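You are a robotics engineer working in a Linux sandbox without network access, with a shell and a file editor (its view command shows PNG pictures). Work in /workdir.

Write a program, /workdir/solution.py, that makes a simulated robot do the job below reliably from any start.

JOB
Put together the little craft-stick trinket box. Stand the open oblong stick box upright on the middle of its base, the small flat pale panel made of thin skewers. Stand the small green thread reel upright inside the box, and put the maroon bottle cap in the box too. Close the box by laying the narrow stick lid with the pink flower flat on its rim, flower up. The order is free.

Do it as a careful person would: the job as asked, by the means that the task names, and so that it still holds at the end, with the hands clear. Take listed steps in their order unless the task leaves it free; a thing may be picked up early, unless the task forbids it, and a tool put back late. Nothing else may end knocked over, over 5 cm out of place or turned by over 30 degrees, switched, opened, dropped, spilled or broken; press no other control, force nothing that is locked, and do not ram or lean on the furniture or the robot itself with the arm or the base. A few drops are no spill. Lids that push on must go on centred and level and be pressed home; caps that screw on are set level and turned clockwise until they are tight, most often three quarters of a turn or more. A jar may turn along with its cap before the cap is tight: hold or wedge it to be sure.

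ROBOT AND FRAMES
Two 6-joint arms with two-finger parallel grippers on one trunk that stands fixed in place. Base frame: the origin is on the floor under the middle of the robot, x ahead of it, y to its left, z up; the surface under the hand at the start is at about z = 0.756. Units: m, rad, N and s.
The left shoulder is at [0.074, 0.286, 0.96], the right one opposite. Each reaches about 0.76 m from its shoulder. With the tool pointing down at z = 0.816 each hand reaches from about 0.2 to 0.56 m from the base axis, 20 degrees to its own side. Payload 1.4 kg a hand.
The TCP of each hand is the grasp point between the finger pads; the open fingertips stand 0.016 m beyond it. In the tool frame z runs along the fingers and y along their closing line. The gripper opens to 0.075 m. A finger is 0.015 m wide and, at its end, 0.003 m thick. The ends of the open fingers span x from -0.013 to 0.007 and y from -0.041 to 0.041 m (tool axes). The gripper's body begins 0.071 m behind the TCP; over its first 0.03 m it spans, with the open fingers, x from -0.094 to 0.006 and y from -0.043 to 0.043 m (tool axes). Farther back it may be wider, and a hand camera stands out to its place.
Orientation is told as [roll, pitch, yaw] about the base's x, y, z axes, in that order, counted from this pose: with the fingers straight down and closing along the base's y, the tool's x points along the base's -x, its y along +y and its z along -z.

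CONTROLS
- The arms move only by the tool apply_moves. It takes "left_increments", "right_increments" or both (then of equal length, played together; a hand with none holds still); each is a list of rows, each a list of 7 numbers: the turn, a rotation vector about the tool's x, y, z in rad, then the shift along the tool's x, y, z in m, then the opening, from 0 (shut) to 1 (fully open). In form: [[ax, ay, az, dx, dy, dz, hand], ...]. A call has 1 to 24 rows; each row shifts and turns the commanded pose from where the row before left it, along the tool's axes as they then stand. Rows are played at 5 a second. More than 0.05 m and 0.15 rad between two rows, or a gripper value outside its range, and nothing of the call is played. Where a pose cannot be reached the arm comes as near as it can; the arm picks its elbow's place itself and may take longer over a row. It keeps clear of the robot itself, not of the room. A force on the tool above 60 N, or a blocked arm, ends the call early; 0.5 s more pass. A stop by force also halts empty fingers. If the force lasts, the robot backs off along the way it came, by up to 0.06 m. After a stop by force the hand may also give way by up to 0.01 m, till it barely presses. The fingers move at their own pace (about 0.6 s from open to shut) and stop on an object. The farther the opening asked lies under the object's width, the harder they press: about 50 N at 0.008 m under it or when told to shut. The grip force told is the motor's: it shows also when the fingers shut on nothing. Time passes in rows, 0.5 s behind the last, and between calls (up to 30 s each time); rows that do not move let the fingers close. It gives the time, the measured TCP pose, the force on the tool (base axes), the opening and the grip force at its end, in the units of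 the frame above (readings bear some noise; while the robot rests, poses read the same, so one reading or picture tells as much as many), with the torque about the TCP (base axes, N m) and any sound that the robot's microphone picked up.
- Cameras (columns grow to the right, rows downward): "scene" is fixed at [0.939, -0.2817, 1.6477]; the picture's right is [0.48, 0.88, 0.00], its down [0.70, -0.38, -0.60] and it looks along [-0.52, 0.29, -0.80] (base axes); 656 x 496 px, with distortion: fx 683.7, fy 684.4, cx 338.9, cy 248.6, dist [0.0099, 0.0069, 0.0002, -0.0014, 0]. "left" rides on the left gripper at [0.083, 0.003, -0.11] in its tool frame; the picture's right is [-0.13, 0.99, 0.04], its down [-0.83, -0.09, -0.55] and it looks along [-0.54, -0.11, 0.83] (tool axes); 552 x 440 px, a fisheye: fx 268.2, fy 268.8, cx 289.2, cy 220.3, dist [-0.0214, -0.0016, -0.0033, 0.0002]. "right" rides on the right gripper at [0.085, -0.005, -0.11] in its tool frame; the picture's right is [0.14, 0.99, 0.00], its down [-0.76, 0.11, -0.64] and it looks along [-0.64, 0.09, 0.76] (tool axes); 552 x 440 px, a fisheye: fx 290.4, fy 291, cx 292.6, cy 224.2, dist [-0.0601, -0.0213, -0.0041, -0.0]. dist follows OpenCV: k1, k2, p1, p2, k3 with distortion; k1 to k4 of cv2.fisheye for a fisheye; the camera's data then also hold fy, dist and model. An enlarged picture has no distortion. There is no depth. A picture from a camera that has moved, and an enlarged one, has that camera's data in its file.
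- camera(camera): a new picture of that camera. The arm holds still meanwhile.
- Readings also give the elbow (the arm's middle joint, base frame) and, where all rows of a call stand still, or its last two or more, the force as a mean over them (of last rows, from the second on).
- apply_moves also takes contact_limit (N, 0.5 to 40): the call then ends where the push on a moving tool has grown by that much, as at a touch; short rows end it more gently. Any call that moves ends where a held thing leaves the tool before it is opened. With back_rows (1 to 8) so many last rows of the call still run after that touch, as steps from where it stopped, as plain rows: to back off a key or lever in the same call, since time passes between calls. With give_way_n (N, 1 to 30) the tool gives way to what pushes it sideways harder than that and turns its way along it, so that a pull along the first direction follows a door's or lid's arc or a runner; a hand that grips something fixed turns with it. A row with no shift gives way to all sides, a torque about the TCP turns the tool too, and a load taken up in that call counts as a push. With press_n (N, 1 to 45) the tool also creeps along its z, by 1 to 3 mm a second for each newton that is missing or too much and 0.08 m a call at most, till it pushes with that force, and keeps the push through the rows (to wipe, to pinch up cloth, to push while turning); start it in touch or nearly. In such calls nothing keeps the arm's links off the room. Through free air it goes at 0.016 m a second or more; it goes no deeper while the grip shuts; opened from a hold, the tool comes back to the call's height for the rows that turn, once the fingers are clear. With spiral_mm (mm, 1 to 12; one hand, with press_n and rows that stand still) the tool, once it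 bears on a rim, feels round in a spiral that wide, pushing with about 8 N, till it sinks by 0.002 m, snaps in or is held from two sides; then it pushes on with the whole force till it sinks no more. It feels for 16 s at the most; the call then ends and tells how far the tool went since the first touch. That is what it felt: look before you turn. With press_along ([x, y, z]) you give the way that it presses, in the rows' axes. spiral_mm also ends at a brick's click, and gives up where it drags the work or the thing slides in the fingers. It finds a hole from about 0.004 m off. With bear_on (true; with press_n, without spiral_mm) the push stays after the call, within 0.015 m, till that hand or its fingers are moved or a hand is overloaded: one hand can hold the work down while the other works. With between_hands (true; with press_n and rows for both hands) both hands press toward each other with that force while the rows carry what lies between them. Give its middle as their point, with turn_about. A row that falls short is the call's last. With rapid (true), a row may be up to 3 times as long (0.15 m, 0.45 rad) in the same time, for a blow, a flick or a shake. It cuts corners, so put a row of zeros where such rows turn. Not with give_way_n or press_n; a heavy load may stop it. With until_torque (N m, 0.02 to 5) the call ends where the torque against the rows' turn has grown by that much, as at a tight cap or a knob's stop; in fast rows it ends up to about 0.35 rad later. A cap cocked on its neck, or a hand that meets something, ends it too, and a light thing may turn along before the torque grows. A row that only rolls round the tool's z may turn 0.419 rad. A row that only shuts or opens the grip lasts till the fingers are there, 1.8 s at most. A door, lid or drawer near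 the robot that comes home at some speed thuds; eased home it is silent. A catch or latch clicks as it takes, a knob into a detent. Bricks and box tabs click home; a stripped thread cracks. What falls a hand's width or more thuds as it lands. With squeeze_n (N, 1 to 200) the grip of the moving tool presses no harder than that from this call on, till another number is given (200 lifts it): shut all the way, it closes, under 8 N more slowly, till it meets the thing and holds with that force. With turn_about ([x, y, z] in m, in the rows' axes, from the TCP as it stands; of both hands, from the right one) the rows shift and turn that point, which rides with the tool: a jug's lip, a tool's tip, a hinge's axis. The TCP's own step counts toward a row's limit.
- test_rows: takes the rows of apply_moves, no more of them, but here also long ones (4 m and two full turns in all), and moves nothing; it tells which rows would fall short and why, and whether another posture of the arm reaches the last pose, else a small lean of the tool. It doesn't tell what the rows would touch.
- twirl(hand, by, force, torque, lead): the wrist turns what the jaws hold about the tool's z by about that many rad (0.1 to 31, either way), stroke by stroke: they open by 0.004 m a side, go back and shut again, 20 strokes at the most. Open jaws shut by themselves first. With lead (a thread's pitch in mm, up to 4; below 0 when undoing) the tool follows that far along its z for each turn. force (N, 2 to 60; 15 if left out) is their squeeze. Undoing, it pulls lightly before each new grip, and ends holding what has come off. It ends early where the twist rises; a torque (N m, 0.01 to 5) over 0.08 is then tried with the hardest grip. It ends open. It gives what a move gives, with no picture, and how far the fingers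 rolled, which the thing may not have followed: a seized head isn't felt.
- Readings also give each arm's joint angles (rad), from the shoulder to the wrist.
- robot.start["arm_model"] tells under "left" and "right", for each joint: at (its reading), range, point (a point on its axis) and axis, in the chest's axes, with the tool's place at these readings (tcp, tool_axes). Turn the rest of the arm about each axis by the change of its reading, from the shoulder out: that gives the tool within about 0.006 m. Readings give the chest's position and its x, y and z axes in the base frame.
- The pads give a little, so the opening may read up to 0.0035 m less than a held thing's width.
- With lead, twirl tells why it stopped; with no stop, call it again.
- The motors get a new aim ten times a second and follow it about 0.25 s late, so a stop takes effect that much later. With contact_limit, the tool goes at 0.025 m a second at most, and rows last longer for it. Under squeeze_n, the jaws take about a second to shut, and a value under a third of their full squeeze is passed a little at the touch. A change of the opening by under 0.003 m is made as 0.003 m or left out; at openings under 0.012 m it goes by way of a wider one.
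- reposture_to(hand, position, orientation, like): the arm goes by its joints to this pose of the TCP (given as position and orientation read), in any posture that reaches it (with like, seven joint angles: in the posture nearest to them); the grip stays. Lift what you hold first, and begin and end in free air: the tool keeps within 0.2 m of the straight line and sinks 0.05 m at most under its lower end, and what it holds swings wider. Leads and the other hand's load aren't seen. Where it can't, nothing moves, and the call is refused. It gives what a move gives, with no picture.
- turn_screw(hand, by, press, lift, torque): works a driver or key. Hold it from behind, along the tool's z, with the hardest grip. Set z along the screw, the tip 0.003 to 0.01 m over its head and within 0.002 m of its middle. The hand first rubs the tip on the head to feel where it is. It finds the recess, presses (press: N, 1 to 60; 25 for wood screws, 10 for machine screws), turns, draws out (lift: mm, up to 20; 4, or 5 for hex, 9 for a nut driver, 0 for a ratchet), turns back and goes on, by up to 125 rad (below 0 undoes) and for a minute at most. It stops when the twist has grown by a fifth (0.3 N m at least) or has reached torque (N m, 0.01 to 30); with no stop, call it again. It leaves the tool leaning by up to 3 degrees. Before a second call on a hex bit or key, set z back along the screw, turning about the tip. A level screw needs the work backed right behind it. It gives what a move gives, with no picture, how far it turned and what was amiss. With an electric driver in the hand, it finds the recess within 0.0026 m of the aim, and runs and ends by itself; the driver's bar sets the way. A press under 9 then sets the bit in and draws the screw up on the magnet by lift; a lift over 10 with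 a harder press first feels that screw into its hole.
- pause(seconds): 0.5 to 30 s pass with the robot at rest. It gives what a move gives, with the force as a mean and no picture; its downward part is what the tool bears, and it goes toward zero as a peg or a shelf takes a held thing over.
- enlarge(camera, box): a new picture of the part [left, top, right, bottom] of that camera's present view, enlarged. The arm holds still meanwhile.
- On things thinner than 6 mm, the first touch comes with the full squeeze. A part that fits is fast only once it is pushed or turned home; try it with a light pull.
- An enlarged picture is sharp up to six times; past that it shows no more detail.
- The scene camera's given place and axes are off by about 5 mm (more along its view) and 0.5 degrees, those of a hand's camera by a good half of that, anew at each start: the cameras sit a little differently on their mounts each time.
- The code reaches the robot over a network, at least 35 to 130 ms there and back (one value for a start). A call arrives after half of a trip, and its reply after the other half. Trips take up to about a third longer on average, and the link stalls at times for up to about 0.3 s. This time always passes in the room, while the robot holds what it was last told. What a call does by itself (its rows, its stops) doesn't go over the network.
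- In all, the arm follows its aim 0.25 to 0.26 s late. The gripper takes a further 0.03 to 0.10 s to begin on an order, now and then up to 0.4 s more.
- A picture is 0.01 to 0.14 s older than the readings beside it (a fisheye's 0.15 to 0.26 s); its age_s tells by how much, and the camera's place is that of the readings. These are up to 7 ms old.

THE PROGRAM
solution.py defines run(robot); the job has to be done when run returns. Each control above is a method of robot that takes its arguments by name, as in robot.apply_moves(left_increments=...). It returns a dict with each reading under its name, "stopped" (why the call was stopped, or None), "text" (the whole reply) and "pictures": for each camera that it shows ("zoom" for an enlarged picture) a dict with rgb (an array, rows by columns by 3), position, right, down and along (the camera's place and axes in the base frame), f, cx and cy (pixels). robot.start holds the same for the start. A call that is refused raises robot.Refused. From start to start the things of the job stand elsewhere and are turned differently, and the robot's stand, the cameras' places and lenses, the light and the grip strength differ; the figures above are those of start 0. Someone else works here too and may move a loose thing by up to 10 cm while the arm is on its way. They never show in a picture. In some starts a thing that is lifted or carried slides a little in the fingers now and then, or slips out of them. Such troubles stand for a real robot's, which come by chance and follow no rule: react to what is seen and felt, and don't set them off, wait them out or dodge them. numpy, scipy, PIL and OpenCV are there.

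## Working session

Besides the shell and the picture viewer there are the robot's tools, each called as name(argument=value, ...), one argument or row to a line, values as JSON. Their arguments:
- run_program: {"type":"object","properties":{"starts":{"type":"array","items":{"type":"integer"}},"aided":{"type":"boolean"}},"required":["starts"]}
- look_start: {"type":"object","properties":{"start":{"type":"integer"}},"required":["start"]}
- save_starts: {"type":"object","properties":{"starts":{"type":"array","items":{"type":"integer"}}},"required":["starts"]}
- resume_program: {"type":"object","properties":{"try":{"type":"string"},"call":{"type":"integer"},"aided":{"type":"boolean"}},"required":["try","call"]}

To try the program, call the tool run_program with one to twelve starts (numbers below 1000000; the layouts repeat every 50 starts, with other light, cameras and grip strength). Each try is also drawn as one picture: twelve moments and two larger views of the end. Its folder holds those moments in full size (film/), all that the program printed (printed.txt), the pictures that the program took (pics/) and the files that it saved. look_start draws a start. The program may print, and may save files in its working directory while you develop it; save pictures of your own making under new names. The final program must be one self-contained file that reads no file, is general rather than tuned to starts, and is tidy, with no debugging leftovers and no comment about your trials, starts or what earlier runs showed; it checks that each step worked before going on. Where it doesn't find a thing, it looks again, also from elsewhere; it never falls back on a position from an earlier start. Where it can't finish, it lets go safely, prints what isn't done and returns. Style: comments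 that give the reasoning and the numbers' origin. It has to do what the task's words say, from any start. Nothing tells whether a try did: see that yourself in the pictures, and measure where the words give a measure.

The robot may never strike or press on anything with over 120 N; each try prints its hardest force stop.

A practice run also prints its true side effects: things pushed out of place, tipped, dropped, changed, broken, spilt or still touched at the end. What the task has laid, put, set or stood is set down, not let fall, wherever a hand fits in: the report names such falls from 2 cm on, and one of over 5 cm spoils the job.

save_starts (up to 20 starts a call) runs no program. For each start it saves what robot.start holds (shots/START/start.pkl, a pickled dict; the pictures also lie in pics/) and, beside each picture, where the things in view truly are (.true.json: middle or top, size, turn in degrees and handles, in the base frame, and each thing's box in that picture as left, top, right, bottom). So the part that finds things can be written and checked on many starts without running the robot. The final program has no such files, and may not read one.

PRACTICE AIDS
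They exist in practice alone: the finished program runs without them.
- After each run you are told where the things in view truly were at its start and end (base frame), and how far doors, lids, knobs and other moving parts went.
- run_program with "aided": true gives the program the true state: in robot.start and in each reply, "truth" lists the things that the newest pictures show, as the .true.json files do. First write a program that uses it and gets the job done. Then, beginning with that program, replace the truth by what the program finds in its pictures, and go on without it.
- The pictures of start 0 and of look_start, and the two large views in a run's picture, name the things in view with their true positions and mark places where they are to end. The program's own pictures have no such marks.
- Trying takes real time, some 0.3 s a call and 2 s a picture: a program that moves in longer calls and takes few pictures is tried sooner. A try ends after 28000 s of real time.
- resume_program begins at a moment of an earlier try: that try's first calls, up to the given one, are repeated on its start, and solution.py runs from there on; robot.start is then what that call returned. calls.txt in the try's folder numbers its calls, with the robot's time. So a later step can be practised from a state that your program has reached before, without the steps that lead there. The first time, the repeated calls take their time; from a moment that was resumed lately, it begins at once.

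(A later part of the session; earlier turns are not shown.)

```bash
cd /workdir; cat dev/dbg.py dev/wrap.py dev/ov.sh dev/show.py dev/build.sh; ls runs | tail -5; ls runs/016_start12 | head; ls runs/016_start12 | wc -l
```

```text
np.set_printoptions(linewidth=200,suppress=True,precision=1)
TN={'stick box':('box',flat(.0016,-.0022,0,3*DEG)),'skewer panel':('panel',flat(-.0006,0,0,86.5*DEG)),'flower lid':('lid',flat(-.001,-.003,0,-6*DEG)),'green thread reel':('reel',np.eye(4)),'maroon bottle cap':('cap',np.eye(4)),'clamping peg':('peg',np.eye(4))}
def truths(L):
    return {TN[t['name']][0]:flat(*t['centre'][:2],t['foot_top_z'][0],t['yaw']*DEG)@TN[t['name']][1] for t in L if 'centre' in t and t['name'] in TN}
def overlay(pic,items,blockers=(),im=None):
    im=pic.data['rgb'].copy() if im is None else im
    for outline,M in items:
        e=Edges(pic,outline,M,1.2*MM,blockers);r=e.misfit(M)
        for p,o,w,rr in zip(pic.project(apply(M,e.points)),e.visible,e.weight,r):
            if o: cv2.circle(im,tuple(int(v) for v in p*8),12,(0,0,255) if w>0.5 and abs(rr)<max(0.6*MM,e.pixel) else (255,0,0),-1,cv2.LINE_AA,3)
    return im
def sheet(ims,path,cols=4,size=(480,480)):
    ims=[cv2.resize(i,size,interpolation=cv2.INTER_AREA) for i in ims];ims+=[ims[0]*0]*(-len(ims)%cols)
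    cv2.imwrite(path,np.vstack([np.hstack(ims[i:i+cols]) for i in range(0,len(ims),cols)])[...,::-1])
def note(*a,**k):
    if not os.environ.get('QUIET'): print(*a)
import pickle,os,json,time
LOG=dict(n=0,truth={},calls=0,ims=[],robot=None,clock=0,lines=[])
def note(*a,picture=None,items=(),blockers=(),truth=None):
    s=' '.join(str(x) for x in a)
    if picture is not None:
        LOG['n']+=1;s+=f' #{LOG["n"]}'
        cv2.imwrite(f'v{LOG["n"]:03d}.jpg',overlay(picture,items,blockers)[...,::-1],[cv2.IMWRITE_JPEG_QUALITY,80])
    if truth is not None and truth[1].name in LOG['truth']:
        arm,th,P=truth;t=LOG['truth'][th.name];s+=f' | true {t[:3,3]*1e3} yaw {yaw_of(t)/DEG:.0f} tilt {LOG.get("tilt",{}).get(th.name)} err {(P[:3,3]-t[:3,3])*1e3} esttilt {tilt_of(P)/DEG:.1f}'
    LOG['lines'].append(f'[{LOG["calls"]} {LOG["clock"]:.0f}s] '+s)
class Spy:
    def __init__(s,robot): s.r=robot;s.start=robot.start;s.Refused=robot.Refused;s.see(robot.start)
    def see(s,r):
        if r.get('truth'):
            LOG['truth'].update(truths(r['truth']));LOG.setdefault('tilt',{}).update({TN[t['name']][0]:t.get('tilt') for t in r['truth'] if t['name'] in TN and 'centre' in t})
        LOG['clock']=r.get('clock',LOG['clock'])
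    def __getattr__(s,name):
        def call(**k):
            r=getattr(s.r,name)(**k);LOG['calls']+=1;s.see(r)
            if name=='apply_moves' and ('short' in r['text'] or r['stopped'] or 'sound' in r['text'].lower()): note('TEXT',r['text'].split('\n')[0][:300],[l for l in r['text'].split('\n') if 'sound' in l.lower()])
            return r
        return call
_run=run
_print=print
def print(*a): note('PRINT',*a);_print(*a)
def run(robot):
    try: _run(Spy(robot))
    except SystemExit: note('EXIT')
    finally: open('log.txt','w').write('\n'.join(LOG['lines'])+'\n')
#!/bin/bash
# overview of a run's log
grep -E "MOVE|PRINT|inside|at seat|TEXT|bias|False|gap .* expected|opened|seat cost" /workdir/runs/$1/log.txt | grep -v "bias.*False" | sed -E 's/esttilt/et/; s/ +/ /g; s/([0-9]\.[0-9])[0-9]{5,}/\1/g' | cut -c1-${2:-150}
import sys,cv2,numpy as np,glob
d=glob.glob(f'/workdir/runs/{sys.argv[1]}*')[0];ims=[cv2.resize(cv2.imread(f'{d}/v{int(n):03d}.jpg'),(440,440),interpolation=cv2.INTER_AREA) for n in sys.argv[2:]]
for im,n in zip(ims,sys.argv[2:]): cv2.putText(im,n,(5,18),0,0.6,(0,255,255),2)
c=min(4,len(ims));ims+=[ims[0]*0]*(-len(ims)%c)
cv2.imwrite('/workdir/dev/a.png',np.vstack([np.hstack(ims[i:i+c]) for i in range(0,len(ims),c)]))
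#!/bin/bash
cd /workdir
cat src/[a-y]_*.py > solution.py
if [ "$1" = final ]; then sed -i '/^ *note(/d' solution.py; else cat dev/dbg.py $1 dev/wrap.py >> solution.py; fi
python -m py_compile solution.py
015_start23
015_start8
016_start12
016_start7
016_start8
calls.txt
film
film.png
log.txt
pics
printed.txt
solution.py
v001.jpg
v002.jpg
v003.jpg
658
```

```bash
cd /workdir; cut -c1-220 runs/016_start12/log.txt | sed -n 1,200p | grep -v "  fit"
```

```text
[8 6s] survey panel | true [528.  133.6 770. ] yaw -8 tilt 0 err [-15.9 -13.5 -10. ] esttilt 0.0
[8 6s] survey box | true [521.7 -17.2 770. ] yaw 52 tilt 0 err [-15.4 -15.5 -10. ] esttilt 0.0
[8 6s] survey lid | true [399.9  19.6 770. ] yaw -89 tilt 0 err [-12.8 -13.1 -10. ] esttilt 0.0
[8 6s] survey reel | true [479. 330. 770.] yaw -138 tilt 0 err [-12.9 -10.6 -10. ] esttilt 0.0
[8 6s] survey cap | true [336. 381. 770.] yaw -70 tilt 0 err [-14.9  -9.6 -10. ] esttilt 0.0
[8 6s] fill plan: stay 17.4 move 10.0
[8 6s] MOVE box to panel left lean 30 gap 0.024 cost 10.0 [43.5  6.2 50.4]
[11 22s] calibrate left [-1.6 -2.7  1.9] 0.7604166666666666 #7
[12 22s]   search box [(0.7, [9.0, 21.0, 12.0]), (0.62, [19.0, 8.0, 0.0]), (0.39, [34.0, 4.0, -12.0])] #8
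[13 22s] look box | true [521.7 -17.2 770. ] yaw 52 tilt 0 err [-1.1  2.6 -1.5] esttilt 0.0
[13 22s]   bias left [6. 6. 6.] shift [14.2 18.1  8.5] True
[13 22s] PRINT Looking again, since the box is not where it was.
[22 31s] survey panel | true [528.  133.6 770. ] yaw -8 tilt 0 err [-15.9 -13.5 -10. ] esttilt 0.0
[22 31s] survey box | true [521.7 -17.2 770. ] yaw 52 tilt 0 err [-15.3 -15.5 -10. ] esttilt 0.0
[22 31s] survey lid | true [399.9  19.6 770. ] yaw -89 tilt 0 err [-12.9 -13.1 -10. ] esttilt 0.0
[22 31s] survey reel | true [479. 330. 770.] yaw -138 tilt 0 err [-12.9 -10.6 -10. ] esttilt 0.0
[22 31s] survey cap | true [336. 381. 770.] yaw -70 tilt 0 err [-14.9  -9.6 -10. ] esttilt 0.0
[22 31s] fill plan: stay 17.4 move 11.3
[22 31s] MOVE box to panel left lean 30 gap 0.024 cost 11.3 [-42.4   6.3  50.4]
[25 47s] calibrate left [-1.6 -2.7  2. ] 0.8541666666666666 #16
[26 47s]   search box [(0.97, [9.0, 11.0, 0.0]), (0.53, [2.0, -4.0, -12.0]), (0.42, [-4.0, 21.0, 12.0])] #17
[27 47s] look box | true [521.7 -17.2 770. ] yaw 52 tilt 0 err [-2.7  3.1 -1.1] esttilt 0.0
[27 47s]   bias left [12.6 18.5  8.9] shift [ 6.6 12.5  2.9] False
[30 52s] look box | true [521.7 -17.2 770. ] yaw 52 tilt 0 err [-2.6  3.6 -1. ] esttilt 0.0
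[30 52s]   miss [  8.4  16.2 -37.2   0.3   0.6   1.9] press 2.7 stalls 0 lead [ 0.7 19.5 -7.6  0.6  2.7  1.1]
[32 54s] look box | true [521.7 -17.2 770. ] yaw 52 tilt 0 err [-0.9  5.5 -1.5] esttilt 0.0
[32 54s]   miss [  3.3   2.3 -19.2  -0.3   0.2   0.3] press 3.1 stalls 0 lead [ 4.9 21.5 -9.4  5.   4.4  1.5]
[34 55s] look box | true [521.7 -17.2 770. ] yaw 52 tilt 0 err [-1.   5.2 -1.3] esttilt 0.0
[34 55s]   miss [  0.5  -0.2 -19.4  -0.1   0.3  -0.1] press 2.8 stalls 0 lead [  7.3  24.5 -16.1   9.8  11.3   1.7]
[36 56s] look box | true [521.7 -17.2 770. ] yaw 52 tilt 0 err [-1.2  5.3 -1.3] esttilt 0.0
[36 56s]   miss [ -0.2   0.  -13.4   0.1   0.   -0. ] press 5.5 stalls 0 lead [ 5.5 23.9 -2.3  1.5  7.5  0.7]
[38 58s] look box | true [521.7 -17.2 770. ] yaw 52 tilt 0 err [-1.3  4.9 -2.1] esttilt 0.0
[38 58s]   miss [ 0.5 -0.5 -7.7  0.  -0.1  0. ] press 4.4 stalls 0 lead [ 6.3 21.7 -0.3 -2.   8.1  1.4]
[40 58s] look box | true [521.7 -17.2 770. ] yaw 52 tilt 0 err [-1.   5.2 -1.4] esttilt 0.0
[40 58s]   miss [ 0.1 -0.2 -5.3  0.  -0.  -0. ] press 4.1 stalls 0 lead [ 5.4 21.3  4.8 -6.4  7.1 -0.3]
[42 60s] look box | true [521.7 -17.2 770. ] yaw 52 tilt 0 err [-1.   5.2 -1.6] esttilt 0.0
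[42 60s]   miss [ 0.2 -0.5 -2.5 -0.1 -0.1 -0.1] press 2.4 stalls 0 lead [  5.2  18.3   6.7 -10.3   7.6   0.3]
[44 60s] look box | true [521.7 -17.2 770. ] yaw 52 tilt 0 err [-0.9  5.3 -1.3] esttilt 0.0
[44 60s]   miss [-0.  -0.2  1.4  0.2 -0.1  0.1] press 2.1 stalls 0 lead [ 3.9 17.4  1.8 -3.1  3.2  0.2]
[46 64s]   gap 8.200000000000001 expected 8.7
[48 65s] hold box 8.2 True | true [518.7 -14.2 782. ] yaw 52 tilt 1 err [-1.9  4.1  0. ] esttilt 0.7
[48 65s]   seat cost 0.0 [0. 0. 7.] 180
[50 66s] hold box 8.2 True | true [516.7 -13.2 786. ] yaw 52 tilt 1 err [-1.5  5.4  0.1] esttilt 1.0
[51 66s]   search panel [(0.35, [22.0, 1.0, -12.0]), (0.35, [-1.0, 6.0, 12.0]), (0.34, [3.0, -5.0, 0.0])] #30
[53 66s] look panel | true [528.  133.6 770. ] yaw -8 tilt 0 err [-5.1 12.2 11.2] esttilt 4.2
[53 66s]   bias left [10.8 24.5 14.9] shift [-1.8  7.2 12.3] True
[55 71s] hold box 8.2 True | true [525.1 133.5 793. ] yaw -9 tilt 1 err [-3.1  5.   0.2] esttilt 0.5
[56 71s]   search panel [(0.41, [-0.0, -2.0, 0.0]), (0.38, [-3.0, -10.0, -12.0]), (0.34, [5.0, 7.0, 12.0])] #36
[57 71s] look panel | true [528.  133.6 770. ] yaw -8 tilt 0 err [-2.9  5.1  0.7] esttilt 0.0
[57 71s]   bias left [13.  18.7 10.7] shift [ 2.2 -5.9 -4.2] False
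[57 71s]   seat cost 0.0 [0. 0. 7.] 180
[59 73s] hold box 8.2 True | true [526.2 136.6 782. ] yaw -6 tilt 0 err [-4.   4.6  0.4] esttilt 0.8
[60 73s] look panel | true [528.  133.6 770. ] yaw -8 tilt 0 err [-3.2  3.2  1.1] esttilt 0.0
[61 73s] hold box 8.2 True | true [526.2 136.6 782. ] yaw -6 tilt 0 err [-4.   4.7  0.4] esttilt 0.8
[61 73s]   miss [ 2.2 -3.7 -4.8 -0.6 -0.5 -0.4] press -0.8 stalls 0 lead [-3.5 -5.6 -9.5  5.   2.2  0. ]
[63 74s] look panel | true [528.  133.6 770. ] yaw -8 tilt 0 err [-3.   3.   0.3] esttilt 0.0
[64 74s] hold box 8.2 True | true [527.2 133.6 782. ] yaw -6 tilt 1 err [-3.1  4.   0.5] esttilt 0.3
[64 74s]   miss [ 1.  -0.8 -5.2 -0.3 -0.  -0. ] press -1.7 stalls 0 lead [ -2.8  13.2 -12.9  -3.7   9.4  -1.2]
[66 76s] look panel | true [528.  133.6 770. ] yaw -8 tilt 0 err [-2.9  3.   1. ] esttilt 0.0
[67 76s] hold box 8.2 True | true [530.2 132.6 781. ] yaw -6 tilt 1 err [-3.7  3.7  1.2] esttilt 0.5
[67 76s]   miss [-1.   0.6 -3.9 -0.2  0.4 -0.1] press 1.1 stalls 0 lead [-2.6 18.  -9.1 -3.6 10.  -0.8]
[69 77s] look panel | true [528.  133.6 770. ] yaw -8 tilt 0 err [-3.   3.3  0.9] esttilt 0.0
[70 77s] hold box 8.2 True | true [527.2 132.6 777. ] yaw -6 tilt 1 err [-3.2  3.8  0.5] esttilt 0.3
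[70 77s]   miss [ 1.   0.8  0.3 -0.3 -0.  -0.1] press 2.2 stalls 0 lead [-3.4 19.5 -7.5  6.1  5.5 -0.8]
[70 77s]   at seat [ 1.   0.8  0.3 -0.3 -0.  -0.1] | true [527.2 132.6 777. ] yaw -6 tilt 1 err [-3.2  3.8  0.5] esttilt 0.3
[71 78s]   opened 17.3 of 17.2
[85 91s] survey panel | true [528.  133.6 770. ] yaw -8 tilt 0 err [-15.4 -12.3 -10. ] esttilt 0.0
[85 91s] survey box | true [528.2 132.6 777. ] yaw -6 tilt 0 err [-15.7 -12.9 -10. ] esttilt 0.0
[85 91s] survey lid | true [399.9  19.6 770. ] yaw -89 tilt 0 err [-12.8 -13.1 -10. ] esttilt 0.0
[85 91s] survey reel | true [479. 330. 770.] yaw -138 tilt 0 err [-12.9 -10.6 -10. ] esttilt 0.0
[85 91s] survey cap | true [336. 381. 770.] yaw -70 tilt 0 err [-14.9  -9.6 -10. ] esttilt 0.0
[85 91s] fill plan: stay 8.1 move 10.6
[85 91s] MOVE cap to box left lean 20 gap 0.016 cost 2.5 [-3.6 16.5 22.9]
[87 103s] calibrate left [-1.5 -2.7  1.7] 0.9583333333333334 #53
[88 103s]   search cap [(0.98, [8.0, -7.0, -12.0]), (0.97, [2.0, -13.0, 0.0]), (0.96, [-6.0, -18.0, 12.0])] #54
[89 103s] look cap | true [336. 381. 770.] yaw -70 tilt 0 err [-0.4 -1.6  0.3] esttilt 0.0
[89 103s]   bias left [14.4  8.  10.3] shift [  1.4 -10.7  -0.4] False
[92 110s] look cap | true [336. 381. 770.] yaw -70 tilt 0 err [-0.7 -1.5  0.5] esttilt 0.0
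[92 110s]   miss [  1.2 -12.1 -65.1  -0.2   0.3   0. ] press -0.0 stalls 0 lead [ -8.5   7.7   2.7  -0.6  -7.  -10. ]
[94 111s] look cap | true [336. 381. 770.] yaw -70 tilt 0 err [-0.8 -2.5  0.1] esttilt 0.0
[94 111s]   miss [ -0.6  -0.5 -46.6  -0.1   0.7   0.3] press 2.1 stalls 0 lead [ -5.4  21.7  -5.2   6.9  -8.8 -11.2]
[96 113s] look cap | true [336. 381. 770.] yaw -70 tilt 0 err [-0.8 -2.  -0.3] esttilt 0.0
[96 113s]   miss [  0.1  -0.3 -25.5  -0.1  -0.1  -0.2] press 0.3 stalls 0 lead [-5.1 14.6  1.7  1.3 -3.2 -8.8]
[98 114s] look cap | true [336. 381. 770.] yaw -70 tilt 0 err [-0.5 -2.7 -0.6] esttilt 0.0
[98 114s]   miss [ -0.6  -0.8 -15.   -0.   -0.1  -0.1] press 0.4 stalls 0 lead [-4.5 10.8  8.3 -7.9 -3.9 -8.9]
[100 115s] look cap | true [336. 381. 770.] yaw -70 tilt 0 err [-0.2 -2.9 -0.9] esttilt 0.0
[100 115s]   miss [ 1.3 -0.3 -8.  -0.  -0.1 -0.1] press -0.0 stalls 0 lead [-6.2 10.1  2.9 -2.4 -3.8 -8.6]
[102 116s] look cap | true [336. 381. 770.] yaw -70 tilt 0 err [-0.2 -2.9 -0.9] esttilt 0.0
[102 116s]   miss [-0.1  0.2 -5.3 -0.1  0.1  0. ] press -0.0 stalls 0 lead [-4.8 13.   3.2 -3.6 -3.4 -6.8]
[104 117s] look cap | true [336. 381. 770.] yaw -70 tilt 0 err [-0.4 -2.8 -1. ] esttilt 0.0
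[104 117s]   miss [-0.2 -0.  -2.7 -0.1  0.2 -0. ] press 1.0 stalls 0 lead [-5.9 17.3  0.6 -1.1 -3.3 -6.6]
[106 118s] look cap | true [336. 381. 770.] yaw -70 tilt 0 err [-0.3 -3.  -1.1] esttilt 0.0
[106 118s]   miss [-0.1 -0.1  0.6 -0.1  0.2 -0. ] press 0.9 stalls 0 lead [-5.2 17.  -1.7  4.1 -3.2 -5.9]
[108 121s]   gap 3.4 expected 3.3
[110 122s] hold cap 3.4 True | true [334. 381. 789.] yaw -73 tilt 0 err [ 0.2 -1.7 -0.9] esttilt 1.2
[110 122s]   seat cost 0.0 [-19.5   0.    9. ] -80
[113 129s] hold cap 3.4 True | true [477. 214. 798.] yaw -179 tilt 2 err [-2.1  1.7  0.1] esttilt 0.9
[114 129s]   search box [(0.28, [3.0, -14.0, -12.0]), (0.24, [-6.0, 21.0, 0.0]), (0.15, [-27.0, 7.0, -12.0])] #66
[115 129s] look box | true [528.2 132.6 777. ] yaw -6 tilt 0 err [  3.2 -11.9  -6.9] esttilt 2.9
[115 129s]   bias left [18.8  1.   3.1] shift [ 4.4 -7.  -7.3] False
[115 129s]   seat cost 0.0 [-19.5   0.    9. ] -80
[117 134s] hold cap 3.4 True | true [515. 117. 822.] yaw 144 tilt 4 err [-0.7  4.8  2.9] esttilt 3.3
[119 134s] hold cap 3.4 True | true [515. 117. 822.] yaw 144 tilt 4 err [-0.6  4.7  2.9] esttilt 3.6
[119 134s]   miss [  2.4  -0.  -46.7  -0.1   0.8   0.3] press 3.3 stalls 0 lead [ -4.6  23.4 -11.3  -0.7   3.2   2.4]
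[121 135s] look box | true [527.2 131.6 776. ] yaw -6 tilt 1 err [-1.6  1.  -3.5] esttilt 0.0
[122 135s] hold cap 3.4 True | true [516. 117. 821.] yaw 144 tilt 3 err [-1.   6.1  2.9] esttilt 1.4
[122 135s]   miss [  1.   -1.6 -45.2   0.5  -1.4   0.6] press 3.6 stalls 0 lead [  1.5  34.5 -31.   14.7   3.8   1.7]
[124 136s] look box | true [527.2 131.6 773. ] yaw -6 tilt 4 err [-5.5  0.5  4. ] esttilt 0.0
[125 136s] hold cap 3.4 True | true [517. 117. 820.] yaw 144 tilt 4 err [-2.2  4.8  4.1] esttilt 1.4
[125 136s]   miss [  1.1  -0.4 -45.2   1.4  -1.7   1.1] press -3.3 stalls 0 lead [ -4.1   3.  -18.8  10.8 -10.3  -5. ]
[127 137s] look box | true [527.2 131.6 774. ] yaw -6 tilt 4 err [-5.8  0.9  2.2] esttilt 0.0
[128 137s] hold cap 3.4 True | true [517. 117. 820.] yaw 145 tilt 6 err [-2.4  5.5  4.7] esttilt 1.7
[128 137s]   miss [  1.5  -0.8 -46.   -0.   -1.2   0.5] press -0.2 stalls 0 lead [ -5.8  -0.3  -6.8  -3.8 -13.  -11.2]
[130 138s] look box | true [526.2 130.6 772. ] yaw -6 tilt 6 err [-6.2 -0.1  3.1] esttilt 0.0
[131 138s] hold cap 3.4 True | true [516. 116. 819.] yaw 145 tilt 6 err [-2.8  5.4  4.5] esttilt 1.1
[131 138s]   miss [  2.6   0.2 -44.7  -0.1  -1.9   0.3] press -0.2 stalls 0 lead [ -2.4  -5.6   3.5 -12.5  -8.4  -6.1]
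[133 140s] look box | true [527.2 130.6 772. ] yaw -6 tilt 6 err [-7.1 -0.8  3.3] esttilt 0.0
[134 140s] hold cap 3.4 True | true [517. 116. 818.] yaw 146 tilt 8 err [-2.7  4.3  6. ] esttilt 1.3
[134 140s]   miss [  1.6   1.  -45.2   0.9  -1.5   0.1] press -0.1 stalls 0 lead [ -2.7  -0.6  -3.9  -8.4 -13.5  -0.8]
```

```bash
cd /workdir; cut -c1-200 runs/016_start12/log.txt | awk -F'[[ ]' '$2>=113 && $2<=125' | grep -E "fit|search"; python dev/show.py 016_start12 66 67 68 69 70 71 72 73
```

```text
[113 129s]   fit cap 0 0.93 [ 0.2  0.2 -0.3 -0.6 -0.3  0.2] #65
[114 129s]   search box [(0.28, [3.0, -14.0, -12.0]), (0.24, [-6.0, 21.0, 0.0]), (0.15, [-27.0, 7.0, -12.0])] #66
[115 129s]   fit box 0 0.65 [ 1.   2.5  1.2 -0.1 -0.2  0.8] #67
[115 129s]   fit box 0 0.61 [ 2.1  4.8  1.3 -0.4 -0.4 -0.9] #68
[115 129s]   fit box 1 0.85 [ 1.9  7.4  4.7  0.6 -2.8  2.1] #69
[117 134s]   fit cap 0 0.95 [ 0.2  0.1  0.  -0.6  0.5  0.2] #70
[118 134s]   fit box 0 0.44 [-4.2 12.   2.1  0.   0.3 -0.8] #71
[118 134s]   fit box 0 0.31 [-2.8  4.8 -1.5 -1.  -0.4  0.2] #72
[119 134s]   fit cap 0 0.9 [-0.1  0.   0.  -0.3 -0.3  0.1] #73
[121 135s]   fit box 0 0.5 [-3.8 12.5  2.4  0.1  0.4 -1. ] #74
[121 135s]   fit box 0 0.34 [-3.   5.3 -0.3 -1.  -0.4  0. ] #75
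[122 135s]   fit cap 0 0.95 [ 0.  -0.  -0.6  0.2 -0.2 -0.1] #76
[124 136s]   fit box 0 0.79 [-8.1 12.5  6.9  0.9  0.5 -0.9] #77
[124 136s]   fit box 0 0.33 [-5.6  3.   0.5 -0.1 -0.2 -1. ] #78
[125 136s]   fit cap 0 0.95 [ 0.1  0.  -0.6  0.4 -0.  -0.1] #79
```

View /workdir/dev/a.png

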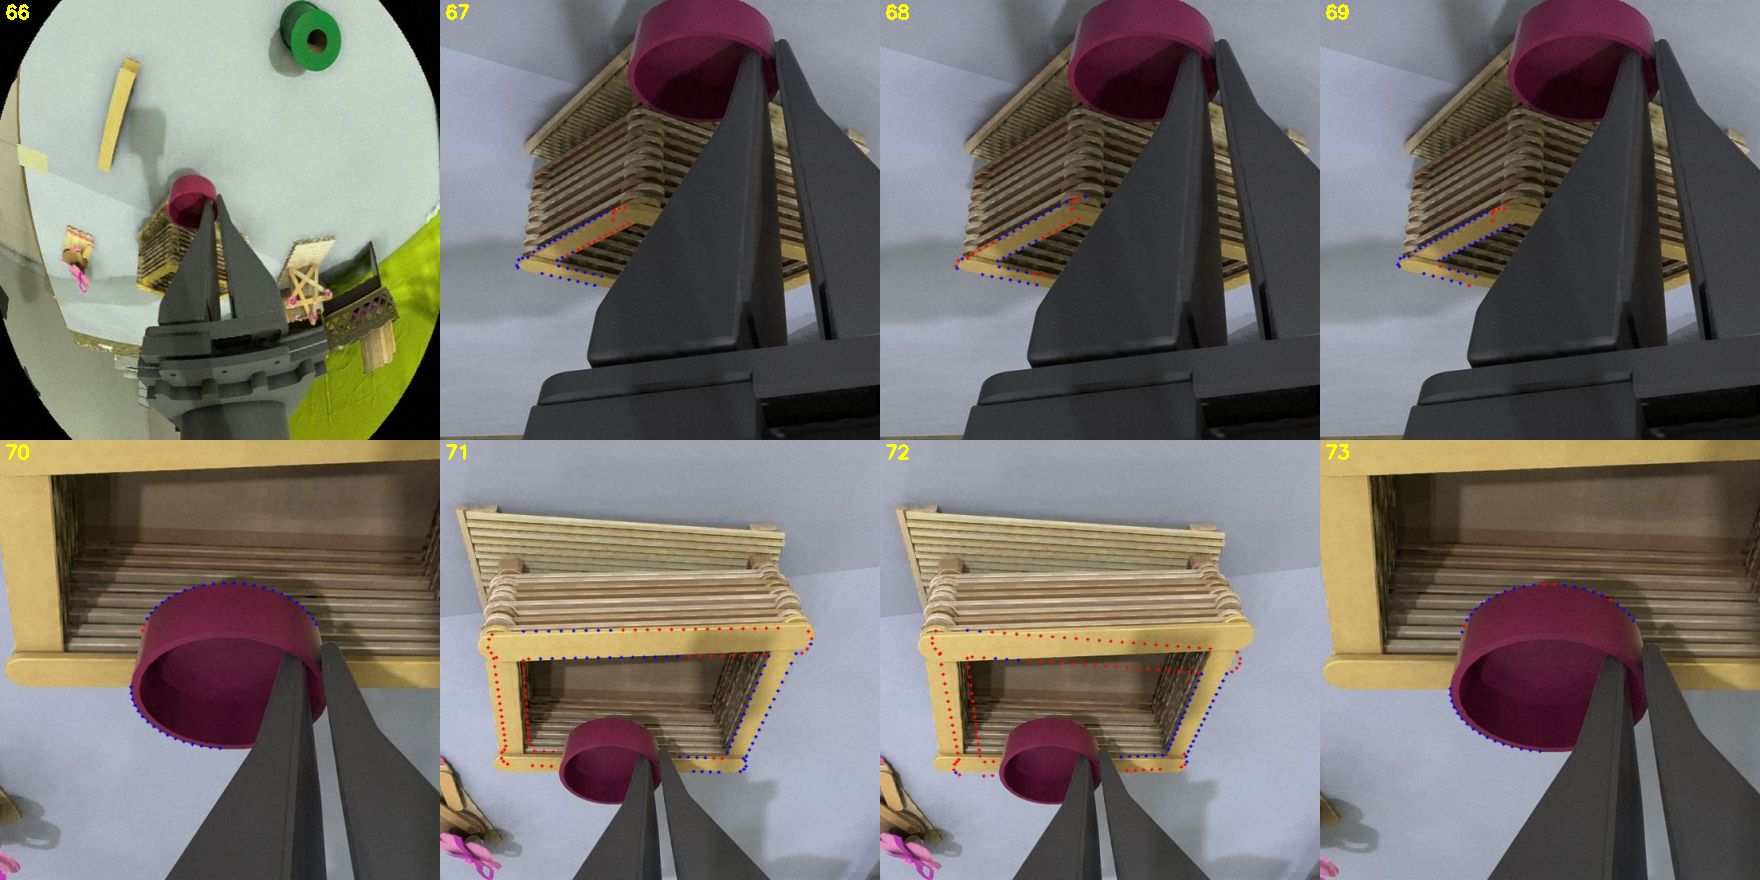

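```bash
cd /workdir; cut -c1-170 runs/016_start12/log.txt | awk -F'[[ ]' '$2>=135 && $2<=480' | grep -vE "  fit|survey (panel|lid|reel)|  miss|calibrate" | sed -E 's/ +/ /g' | awk '/look cap|hold cap|look box/{c++; if(c%4) next} {print}' | head -120
```

```text
[146 144s] hold cap 3.7 True | true [521. 116. 811.] yaw 143 tilt 13 err [-1.8 7.5 10.6] esttilt 7.9
[158 150s] hold cap 3.7 True | true [521. 115. 817.] yaw 144 tilt 6 err [-3. 5.7 4.1] esttilt 3.5
[167 153s] hold cap 3.7 True | true [521. 115. 816.] yaw 144 tilt 7 err [-3.3 7.7 6.5] esttilt 0.7
[167 153s] at seat [ -6.9 -0.4 -43.8 1. -2.3 3.3] | true [521. 115. 816.] yaw 144 tilt 7 err [-3.3 7.7 6.5] esttilt 0.7
[169 155s] seat cost 1.2 [500. 240. 760.] 75
[177 168s] hold cap 3.1 True | true [516. 238. 769.] yaw -54 tilt 10 err [ 3.5 4.8 -2.7] esttilt 0.3
[185 172s] hold cap 3.4 True | true [516. 238. 769.] yaw -53 tilt 10 err [ 3.4 4.2 -2.7] esttilt 0.3
[185 172s] at seat [-0.7 -1.2 -3.3 0.2 -0.3 -0.3] | true [516. 238. 769.] yaw -53 tilt 10 err [ 3.4 4.2 -2.7] esttilt 0.3
[186 174s] opened 10.200000000000001 of 10.399999999999999
[191 178s] PRINT Looking again, since something is in the way of the cap.
[199 184s] survey box | true [531.3 134.6 777. ] yaw -5 tilt 0 err [-15.2 -13.2 -10. ] esttilt 0.0
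[199 184s] survey cap | true [514. 235. 770.] yaw -51 tilt 0 err [-12.7 -10.9 -5.3] esttilt 15.8
[199 184s] fill plan: stay 9.1 move 11.3
[199 184s] MOVE cap to box left lean 30 gap 0.016 cost 3.4 [-6.3 16.5 22.9]
[201 198s] search cap [(0.96, [-2.0, 14.0, -12.0]), (0.95, [-18.0, 14.0, 0.0]), (0.67, [-34.0, 14.0, 12.0])] #145
[203 198s] bias left [ 4.8 14.5 0.3] shift [-14. 13.4 -2.8] False
[221 215s] gap 0.0 expected 3.3
[222 216s] PRINT Looking again, since the fingers did not get the cap.
[230 223s] survey box | true [531.3 134.6 777. ] yaw -5 tilt 0 err [-15.1 -13.1 -10. ] esttilt 0.0
[230 223s] survey cap | true [595. 243. 770.] yaw -52 tilt 0 err [-11.5 -11. -5.6] esttilt 14.8
[230 223s] fill plan: stay 8.3 move 10.7
[230 223s] MOVE cap to box left lean 10 gap 0.016 cost 2.7 [-0.8 16.5 22.5]
[232 237s] search cap [(0.99, [4.0, -2.0, 0.0]), (0.98, [-7.0, -4.0, 12.0]), (0.97, [13.0, 1.0, -12.0])] #165
[233 237s] bias left [ 4.5 12.3 3.8] shift [-0.3 -2.2 3.6] False
[233 237s] PRINT Looking again, since the cap is farther off than it seemed.
[241 243s] survey box | true [531.3 134.6 777. ] yaw -5 tilt 0 err [-15.1 -13.1 -10. ] esttilt 0.0
[241 243s] survey cap | true [595. 243. 770.] yaw -52 tilt 0 err [-11.5 -11. -5.6] esttilt 14.8
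[241 243s] fill plan: stay 8.4 move 10.8
[241 243s] MOVE cap to box left lean 10 gap 0.016 cost 2.9 [ -0.8 -16.5 22.5]
[243 257s] search cap [(0.99, [2.0, -2.0, 0.0]), (0.98, [-10.0, -2.0, 12.0]), (0.97, [14.0, -2.0, -12.0])] #175
[244 257s] look cap | true [595. 243. 770.] yaw -52 tilt 0 err [-6. 0.2 -1.7] esttilt 3.7
[244 257s] bias left [ 5.6 11.3 3.8] shift [ 1. -1. -0.] False
[244 257s] PRINT Looking again, since the cap is farther off than it seemed.
[252 264s] survey box | true [531.3 134.6 777. ] yaw -5 tilt 0 err [-15.1 -13.2 -10. ] esttilt 0.0
[252 264s] survey cap | true [595. 243. 770.] yaw -52 tilt 0 err [-11.5 -11. -5.6] esttilt 14.7
[252 264s] fill plan: stay 8.7 move 10.9
[252 264s] MOVE cap to box left lean 20 gap 0.016 cost 3.2 [ -3.6 -16.5 22.9]
[254 278s] search cap [(1.0, [0.0, 0.0, 0.0]), (0.97, [14.0, 0.0, -12.0]), (0.91, [-14.0, -2.0, 12.0])] #185
[255 278s] bias left [ 5.7 11.9 2.5] shift [ 0.1 0.7 -1.3] False
[262 288s] look cap | true [595. 243. 770.] yaw -52 tilt 0 err [-3.1 2. -0.2] esttilt 3.9
[270 292s] look cap | true [595. 243. 770.] yaw -52 tilt 0 err [-1.3 -0.1 -1.9] esttilt 0.0
[278 296s] look cap | true [595. 243. 770.] yaw -52 tilt 0 err [-0.7 0.1 -1.3] esttilt 0.0
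[286 300s] look cap | true [595. 243. 770.] yaw -52 tilt 0 err [-0.4 2.7 -2.7] esttilt 0.0
[294 304s] look cap | true [595. 243. 770.] yaw -52 tilt 0 err [ 0.1 2.9 -2.4] esttilt 0.0
[300 308s] gap 3.7 expected 3.3
[302 310s] seat cost 0.8 [-19.5 0. 9. ] 80
[304 312s] hold cap 3.7 True | true [570. 219. 790.] yaw -32 tilt 2 err [-1.4 0.2 0.2] esttilt 2.0
[305 312s] search box [(0.87, [6.0, 3.0, 0.0]), (0.47, [-13.0, 9.0, 12.0]), (0.32, [25.0, -12.0, -12.0])] #211
[306 312s] bias left [ 9.5 16.8 7.9] shift [3.8 4.9 5.4] False
[306 312s] seat cost 0.8 [-19.5 0. 9. ] 80
[310 317s] hold cap 3.7 True | true [511. 139. 829.] yaw 20 tilt 6 err [1.7 3.8 2.2] esttilt 2.6
[316 319s] hold cap 3.7 True | true [513. 134. 825.] yaw 18 tilt 4 err [1.6 5.9 0.4] esttilt 1.1
[322 322s] hold cap 3.7 True | true [512. 137. 817.] yaw 19 tilt 3 err [1.8 3.4 0.9] esttilt 0.8
[328 325s] hold cap 3.7 True | true [514. 135. 814.] yaw 19 tilt 2 err [ 1.6 2.9 -0.1] esttilt 0.7
[334 327s] hold cap 3.7 True | true [517. 138. 810.] yaw 20 tilt 2 err [ 1.9 3.8 -0.3] esttilt 1.3
[346 333s] hold cap 3.7 True | true [518. 132. 813.] yaw 20 tilt 4 err [2.5 4.1 0.7] esttilt 0.6
[352 335s] hold cap 3.7 True | true [506. 141. 809.] yaw 20 tilt 3 err [1.9 1.9 0.8] esttilt 1.0
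[358 337s] hold cap 3.7 True | true [502. 136. 812.] yaw 20 tilt 4 err [2. 1.9 0.3] esttilt 0.7
[364 340s] hold cap 3.7 True | true [501. 138. 801.] yaw 20 tilt 3 err [ 2.5 4.3 -0.1] esttilt 0.2
[370 342s] hold cap 3.7 False | true [496. 140. 786.] yaw 20 tilt 0 err [ 2.5 4.3 -0.7] esttilt 0.1
[370 342s] at seat [-0.5 -1.2 -0.2 -0. 0.1 -0.4] | true [496. 140. 786.] yaw 20 tilt 0 err [ 2.5 4.3 -0.7] esttilt 0.1
[371 344s] opened 10.9 of 10.700000000000001
[386 355s] survey box | true [518.2 136.6 777. ] yaw -6 tilt 0 err [ -8.2 -17.3 -10. ] esttilt 5.7
[386 355s] MOVE box to panel left lean 20 gap 0.075 cost 2.5 [-3.6 0. 45.4]
[389 366s] search box [(0.94, [-8.0, -1.0, 0.0]), (0.74, [4.0, -4.0, -12.0]), (0.41, [-24.0, 0.0, 12.0])] #280
[390 366s] bias left [ 1.6 12. 8.8] shift [-7.9 -4.8 0.9] False
[396 371s] look box | true [518.2 136.6 777. ] yaw -6 tilt 0 err [-5.6 -2.7 -1.9] esttilt 5.5
[404 375s] look box | true [518.2 136.6 777. ] yaw -6 tilt 0 err [-5. -0.8 -2. ] esttilt 5.5
[410 380s] gap 64.89999999999999 expected 65.2
[412 381s] hold box 64.9 True | true [515.2 138.6 792. ] yaw -6 tilt 0 err [-4.9 -0.8 -0.4] esttilt 5.4
[412 381s] seat cost 0.0 [0. 0. 7.] 180
[414 382s] hold box 64.9 True | true [515.2 138.6 795. ] yaw -6 tilt 0 err [-4.3 -0.6 -1.8] esttilt 5.3
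[415 382s] search panel [(0.23, [0.0, 0.0, 12.0]), (0.21, [6.0, -3.0, 0.0]), (0.2, [12.0, 1.0, -12.0])] #293
[416 382s] look panel | true [528. 133.6 770. ] yaw -8 tilt 0 err [-11. -0.6 12.2] esttilt 0.0
[416 382s] bias left [ 4.4 11.7 22.2] shift [ 2.8 -0.3 13.4] False
[416 382s] seat cost 0.0 [0. 0. 7.] 180
[418 385s] hold box 64.9 True | true [519.3 133.6 799. ] yaw -5 tilt 5 err [-4. -0.2 1.9] esttilt 0.3
[419 385s] look panel | true [528. 133.6 770. ] yaw -8 tilt 0 err [-12.6 -6.1 11.9] esttilt 0.0
[420 385s] hold box 64.9 True | true [519.3 133.6 800. ] yaw -5 tilt 5 err [-4. -0.2 0.9] esttilt 0.3
[422 386s] look panel | true [528. 133.6 770. ] yaw -8 tilt 0 err [-12.5 -6.7 11.8] esttilt 0.0
[423 386s] hold box 64.9 True | true [515.2 128.6 792. ] yaw -6 tilt 5 err [-4.2 -0.1 1.4] esttilt 0.8
[425 387s] look panel | true [528. 133.6 770. ] yaw -8 tilt 0 err [-12.2 -8. 11.8] esttilt 0.0
[426 387s] hold box 64.9 True | true [519.2 126.6 792. ] yaw -6 tilt 5 err [-3.3 -0.1 1.2] esttilt 0.3
[428 388s] look panel | true [528. 133.6 770. ] yaw -8 tilt 0 err [-12.3 -8. 11.8] esttilt 0.0
[429 388s] hold box 64.9 True | true [520.2 125.6 792. ] yaw -6 tilt 5 err [-3.6 -0.7 1.6] esttilt 0.5
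[431 390s] look panel | true [528. 133.6 770. ] yaw -8 tilt 0 err [-12.4 -8.3 11.8] esttilt 0.0
[432 390s] hold box 64.9 True | true [520.2 124.6 790. ] yaw -6 tilt 5 err [-4. 0. 1.9] esttilt 0.4
[434 391s] look panel | true [528. 133.6 770. ] yaw -8 tilt 0 err [-12.4 -7.7 11.8] esttilt 0.0
[435 391s] hold box 64.9 True | true [518.2 125.6 787. ] yaw -6 tilt 5 err [-3.8 0.2 1.8] esttilt 0.4
[435 391s] at seat [ 1.1 0.3 0. -0.3 -0.2 0.3] | true [518.2 125.6 787. ] yaw -6 tilt 5 err [-3.8 0.2 1.8] esttilt 0.4
[436 392s] opened 73.8 of 73.89999999999999
[450 403s] survey box | true [518.4 126.7 777. ] yaw -1 tilt 0 err [-15.4 -12.6 -10. ] esttilt 0.0
[453 416s] search box [(0.58, [4.0, 8.0, -12.0]), (0.52, [4.0, 6.0, 0.0]), (0.41, [10.0, 6.0, 12.0])] #318
[454 416s] bias left [ 0.2 19.3 1. ] shift [ -4.2 7.6 -21.2] False
[455 416s] search cap [(0.36, [-16.0, -1.0, 12.0]), (0.35, [-18.0, -1.0, 0.0]), (0.27, [-20.0, -1.0, -12.0])] #322
[457 416s] look cap | true [497. 124. 786.] yaw 24 tilt 0 err [-10.7 5.9 -9.4] esttilt 0.1
[457 416s] inside cap [-17.8 -4.3 6.2] 8
[457 416s] fill plan: stay 12.1 move 12.9
[457 416s] MOVE cap to box left lean 20 gap 0.016 cost 4.1 [-3.6 16.5 22.9]
[459 423s] search cap [(0.23, [12.0, -38.0, -12.0]), (0.12, [73.0, -24.0, 0.0]), (0.11, [-93.0, -72.0, 0.0])] #327
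[464 423s] PRINT Looking again, since the cap is not where it was.
[473 431s] survey box | true [518.4 126.7 777. ] yaw -1 tilt 0 err [-15.4 -12.6 -10. ] esttilt 0.0
[476 444s] search box [(0.61, [4.0, -2.0, -12.0]), (0.6, [6.0, -2.0, 0.0]), (0.56, [8.0, -2.0, 12.0])] #347
[477 444s] bias left [ 2. 17.7 -0.4] shift [ 1.8 -1.6 -1.4] False
[478 444s] search cap [(0.38, [-16.0, -1.0, 12.0]), (0.34, [-18.0, -1.0, 0.0]), (0.34, [-18.0, -1.0, -12.0])] #351
[480 444s] inside cap [-17.6 -4. 5.4] 9
[480 444s] fill plan: stay 13.1 move 14.4
[480 444s] MOVE cap to box left lean 30 gap 0.016 cost 5.1 [-6.3 16.5 22.9]
```

```bash
cd /workdir; dev/ov.sh 016_start8; cut -c1-170 runs/016_start8/log.txt | grep -B25 "do not get down" | grep -E "miss|look" | sed -E 's/ +/ /g'
```

```text
[8 7s] MOVE box to panel left lean 30 gap 0.075 cost 10.8 [-6.3 0. 45.4]
[41 39s] gap 64.6 expected 65.2
[43 40s] seat cost 0.0 [0. 0. 7.] 0
[47 41s] seat cost 0.0 [0. 0. 7.] 0
[60 47s] at seat [ 0.3 0. -0.2 0. -0.2 -0.2] | true [499.7 82.9 766. ] yaw 5 tilt 0 err [-4.6 -1.3 -0.9] et 0.2
[61 48s] opened 73.7 of 73.6
[74 60s] MOVE cap to box left lean 20 gap 0.016 cost 2.5 [-3.6 16.5 22.9]
[95 88s] gap 3.5 expected 3.3
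[97 90s] seat cost 0.0 [-19.5 0. 9. ] -80
[101 93s] seat cost 0.0 [-19.5 0. 9. ] -80
[144 111s] hold cap 3.5 False | true [479. 80. 781.] yaw -57 tilt 1 err [-1. 4.4 2.3] et 0.3
[147 112s] hold cap 3.5 False | true [479. 80. 774.] yaw -57 tilt 1 err [-1.7 3.8 2.1] et 0.2
[150 113s] hold cap 3.5 False | true [480. 79. 774.] yaw -57 tilt 1 err [-2.2 4.2 2. ] et 0.2
[153 114s] hold cap 3.5 False | true [480. 79. 774.] yaw -57 tilt 1 err [-2.2 4.2 2. ] et 0.3
[156 115s] hold cap 3.5 False | true [480. 79. 774.] yaw -57 tilt 1 err [-2.2 4. 1.8] et 0.4
[156 115s] at seat [-1. 0. -2.3 0.4 -0.1 -0. ] | true [480. 79. 774.] yaw -57 tilt 1 err [-2.2 4. 1.8] et 0.4
[157 116s] opened 10.5 of 10.5
[179 138s] inside cap [-17.5 -0. 6.7] 15
[179 138s] MOVE cap to box left lean 30 gap 0.016 cost 3.2 [-6.3 16.5 22.9]
[210 167s] PRINT Looking again, since the fingers do not get down beside the cap.
[226 185s] inside cap [-18. -2.8 5. ] 0
[226 185s] MOVE reel to box left lean 20 gap 0.048 cost 5.5 [-3.6 0. 30.4]
[246 207s] gap 30.5 expected 31.5
[248 208s] seat cost 4.0 [19.5 0. 18. ] 0
[252 210s] seat cost 4.0 [19.5 0. 18. ] 0
[289 226s] at seat [ 0.7 0.2 0.6 -0.1 0.2 0.2] | true [515. 88. 780.] yaw 82 tilt 3 err [-0.9 1.2 0.8] et 0.2
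[291 228s] opened 34.2 of 34.6
[315 251s] inside reel [18.7 -0.4 8.4] 0
[317 251s] inside cap [-17.2 -4.1 -4. ] 0
[188 156s] look cap | true [480. 79. 774.] yaw -57 tilt 0 err [-3.7 11.5 8.4] esttilt 6.6
[188 156s] miss [ -2.3 3.7 -40. 0.1 -0.1 -0. ] press 0.3 stalls 0 lead [ 2.9 -14.4 8.2 -4.2 4.9 0.8]
[190 157s] look cap | true [480. 79. 774.] yaw -57 tilt 0 err [-3.7 12.8 8.2] esttilt 6.6
[190 157s] miss [ -0.4 1.6 -40.2 0.1 -0.1 0.1] press 0.7 stalls 0 lead [ 2.7 -15.7 12.5 -9.6 1.4 1. ]
[192 158s] miss [ 0. 0.1 -35.2 0.2 0.2 0. ] press 0.6 stalls 0 lead [ 3.2 14.8 4. -2.4 0.5 0.1]
[194 159s] miss [ 0.7 -0.5 -27.8 -0. -0.3 -0.1] press 0.0 stalls 0 lead [ 3.2 12.9 2.6 -3.8 2.7 2. ]
[196 160s] miss [ -1.6 -0.2 -22.9 0.1 -0.1 -0.1] press 1.5 stalls 0 lead [ 1.3 10.9 12. -10.4 0.4 0.6]
[198 161s] miss [ -0.1 0.2 -16.5 0.2 0.1 0.1] press 0.3 stalls 0 lead [-2.9 12.2 6.9 -4.6 0.2 -0.5]
[200 162s] miss [ -0.9 0.7 -12. 0.2 0.3 -0. ] press 1.1 stalls 0 lead [-2.1 15.9 5.9 -1.4 1.5 1.2]
[202 163s] miss [-2.7 2.7 -9. 0.5 0.7 0.2] press 2.9 stalls 0 lead [-0.3 18.1 8.6 6.3 -0.6 0.9]
[204 164s] miss [ -2.1 0.9 -10. 0.4 0.5 0. ] press 0.7 stalls 0 lead [ 3.4 -7.6 -4.4 14.9 -0.5 0.5]
[206 165s] miss [-2.3 0.4 -8.7 0.5 0.3 0. ] press 2.9 stalls 1 lead [ 1. 18. 6.5 15.4 -4.3 -0.6]
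[208 166s] miss [-1.5 1.9 -8.2 0.5 0.5 0.2] press 5.0 stalls 2 lead [ -2.9 21. 4.7 24.6 -11.8 0.2]
[210 167s] miss [-1.5 2.3 -7.7 0. 0.5 0.2] press 4.4 stalls 3 lead [ 1.2 21. 0.4 18.9 -7.4 -0.6]
```

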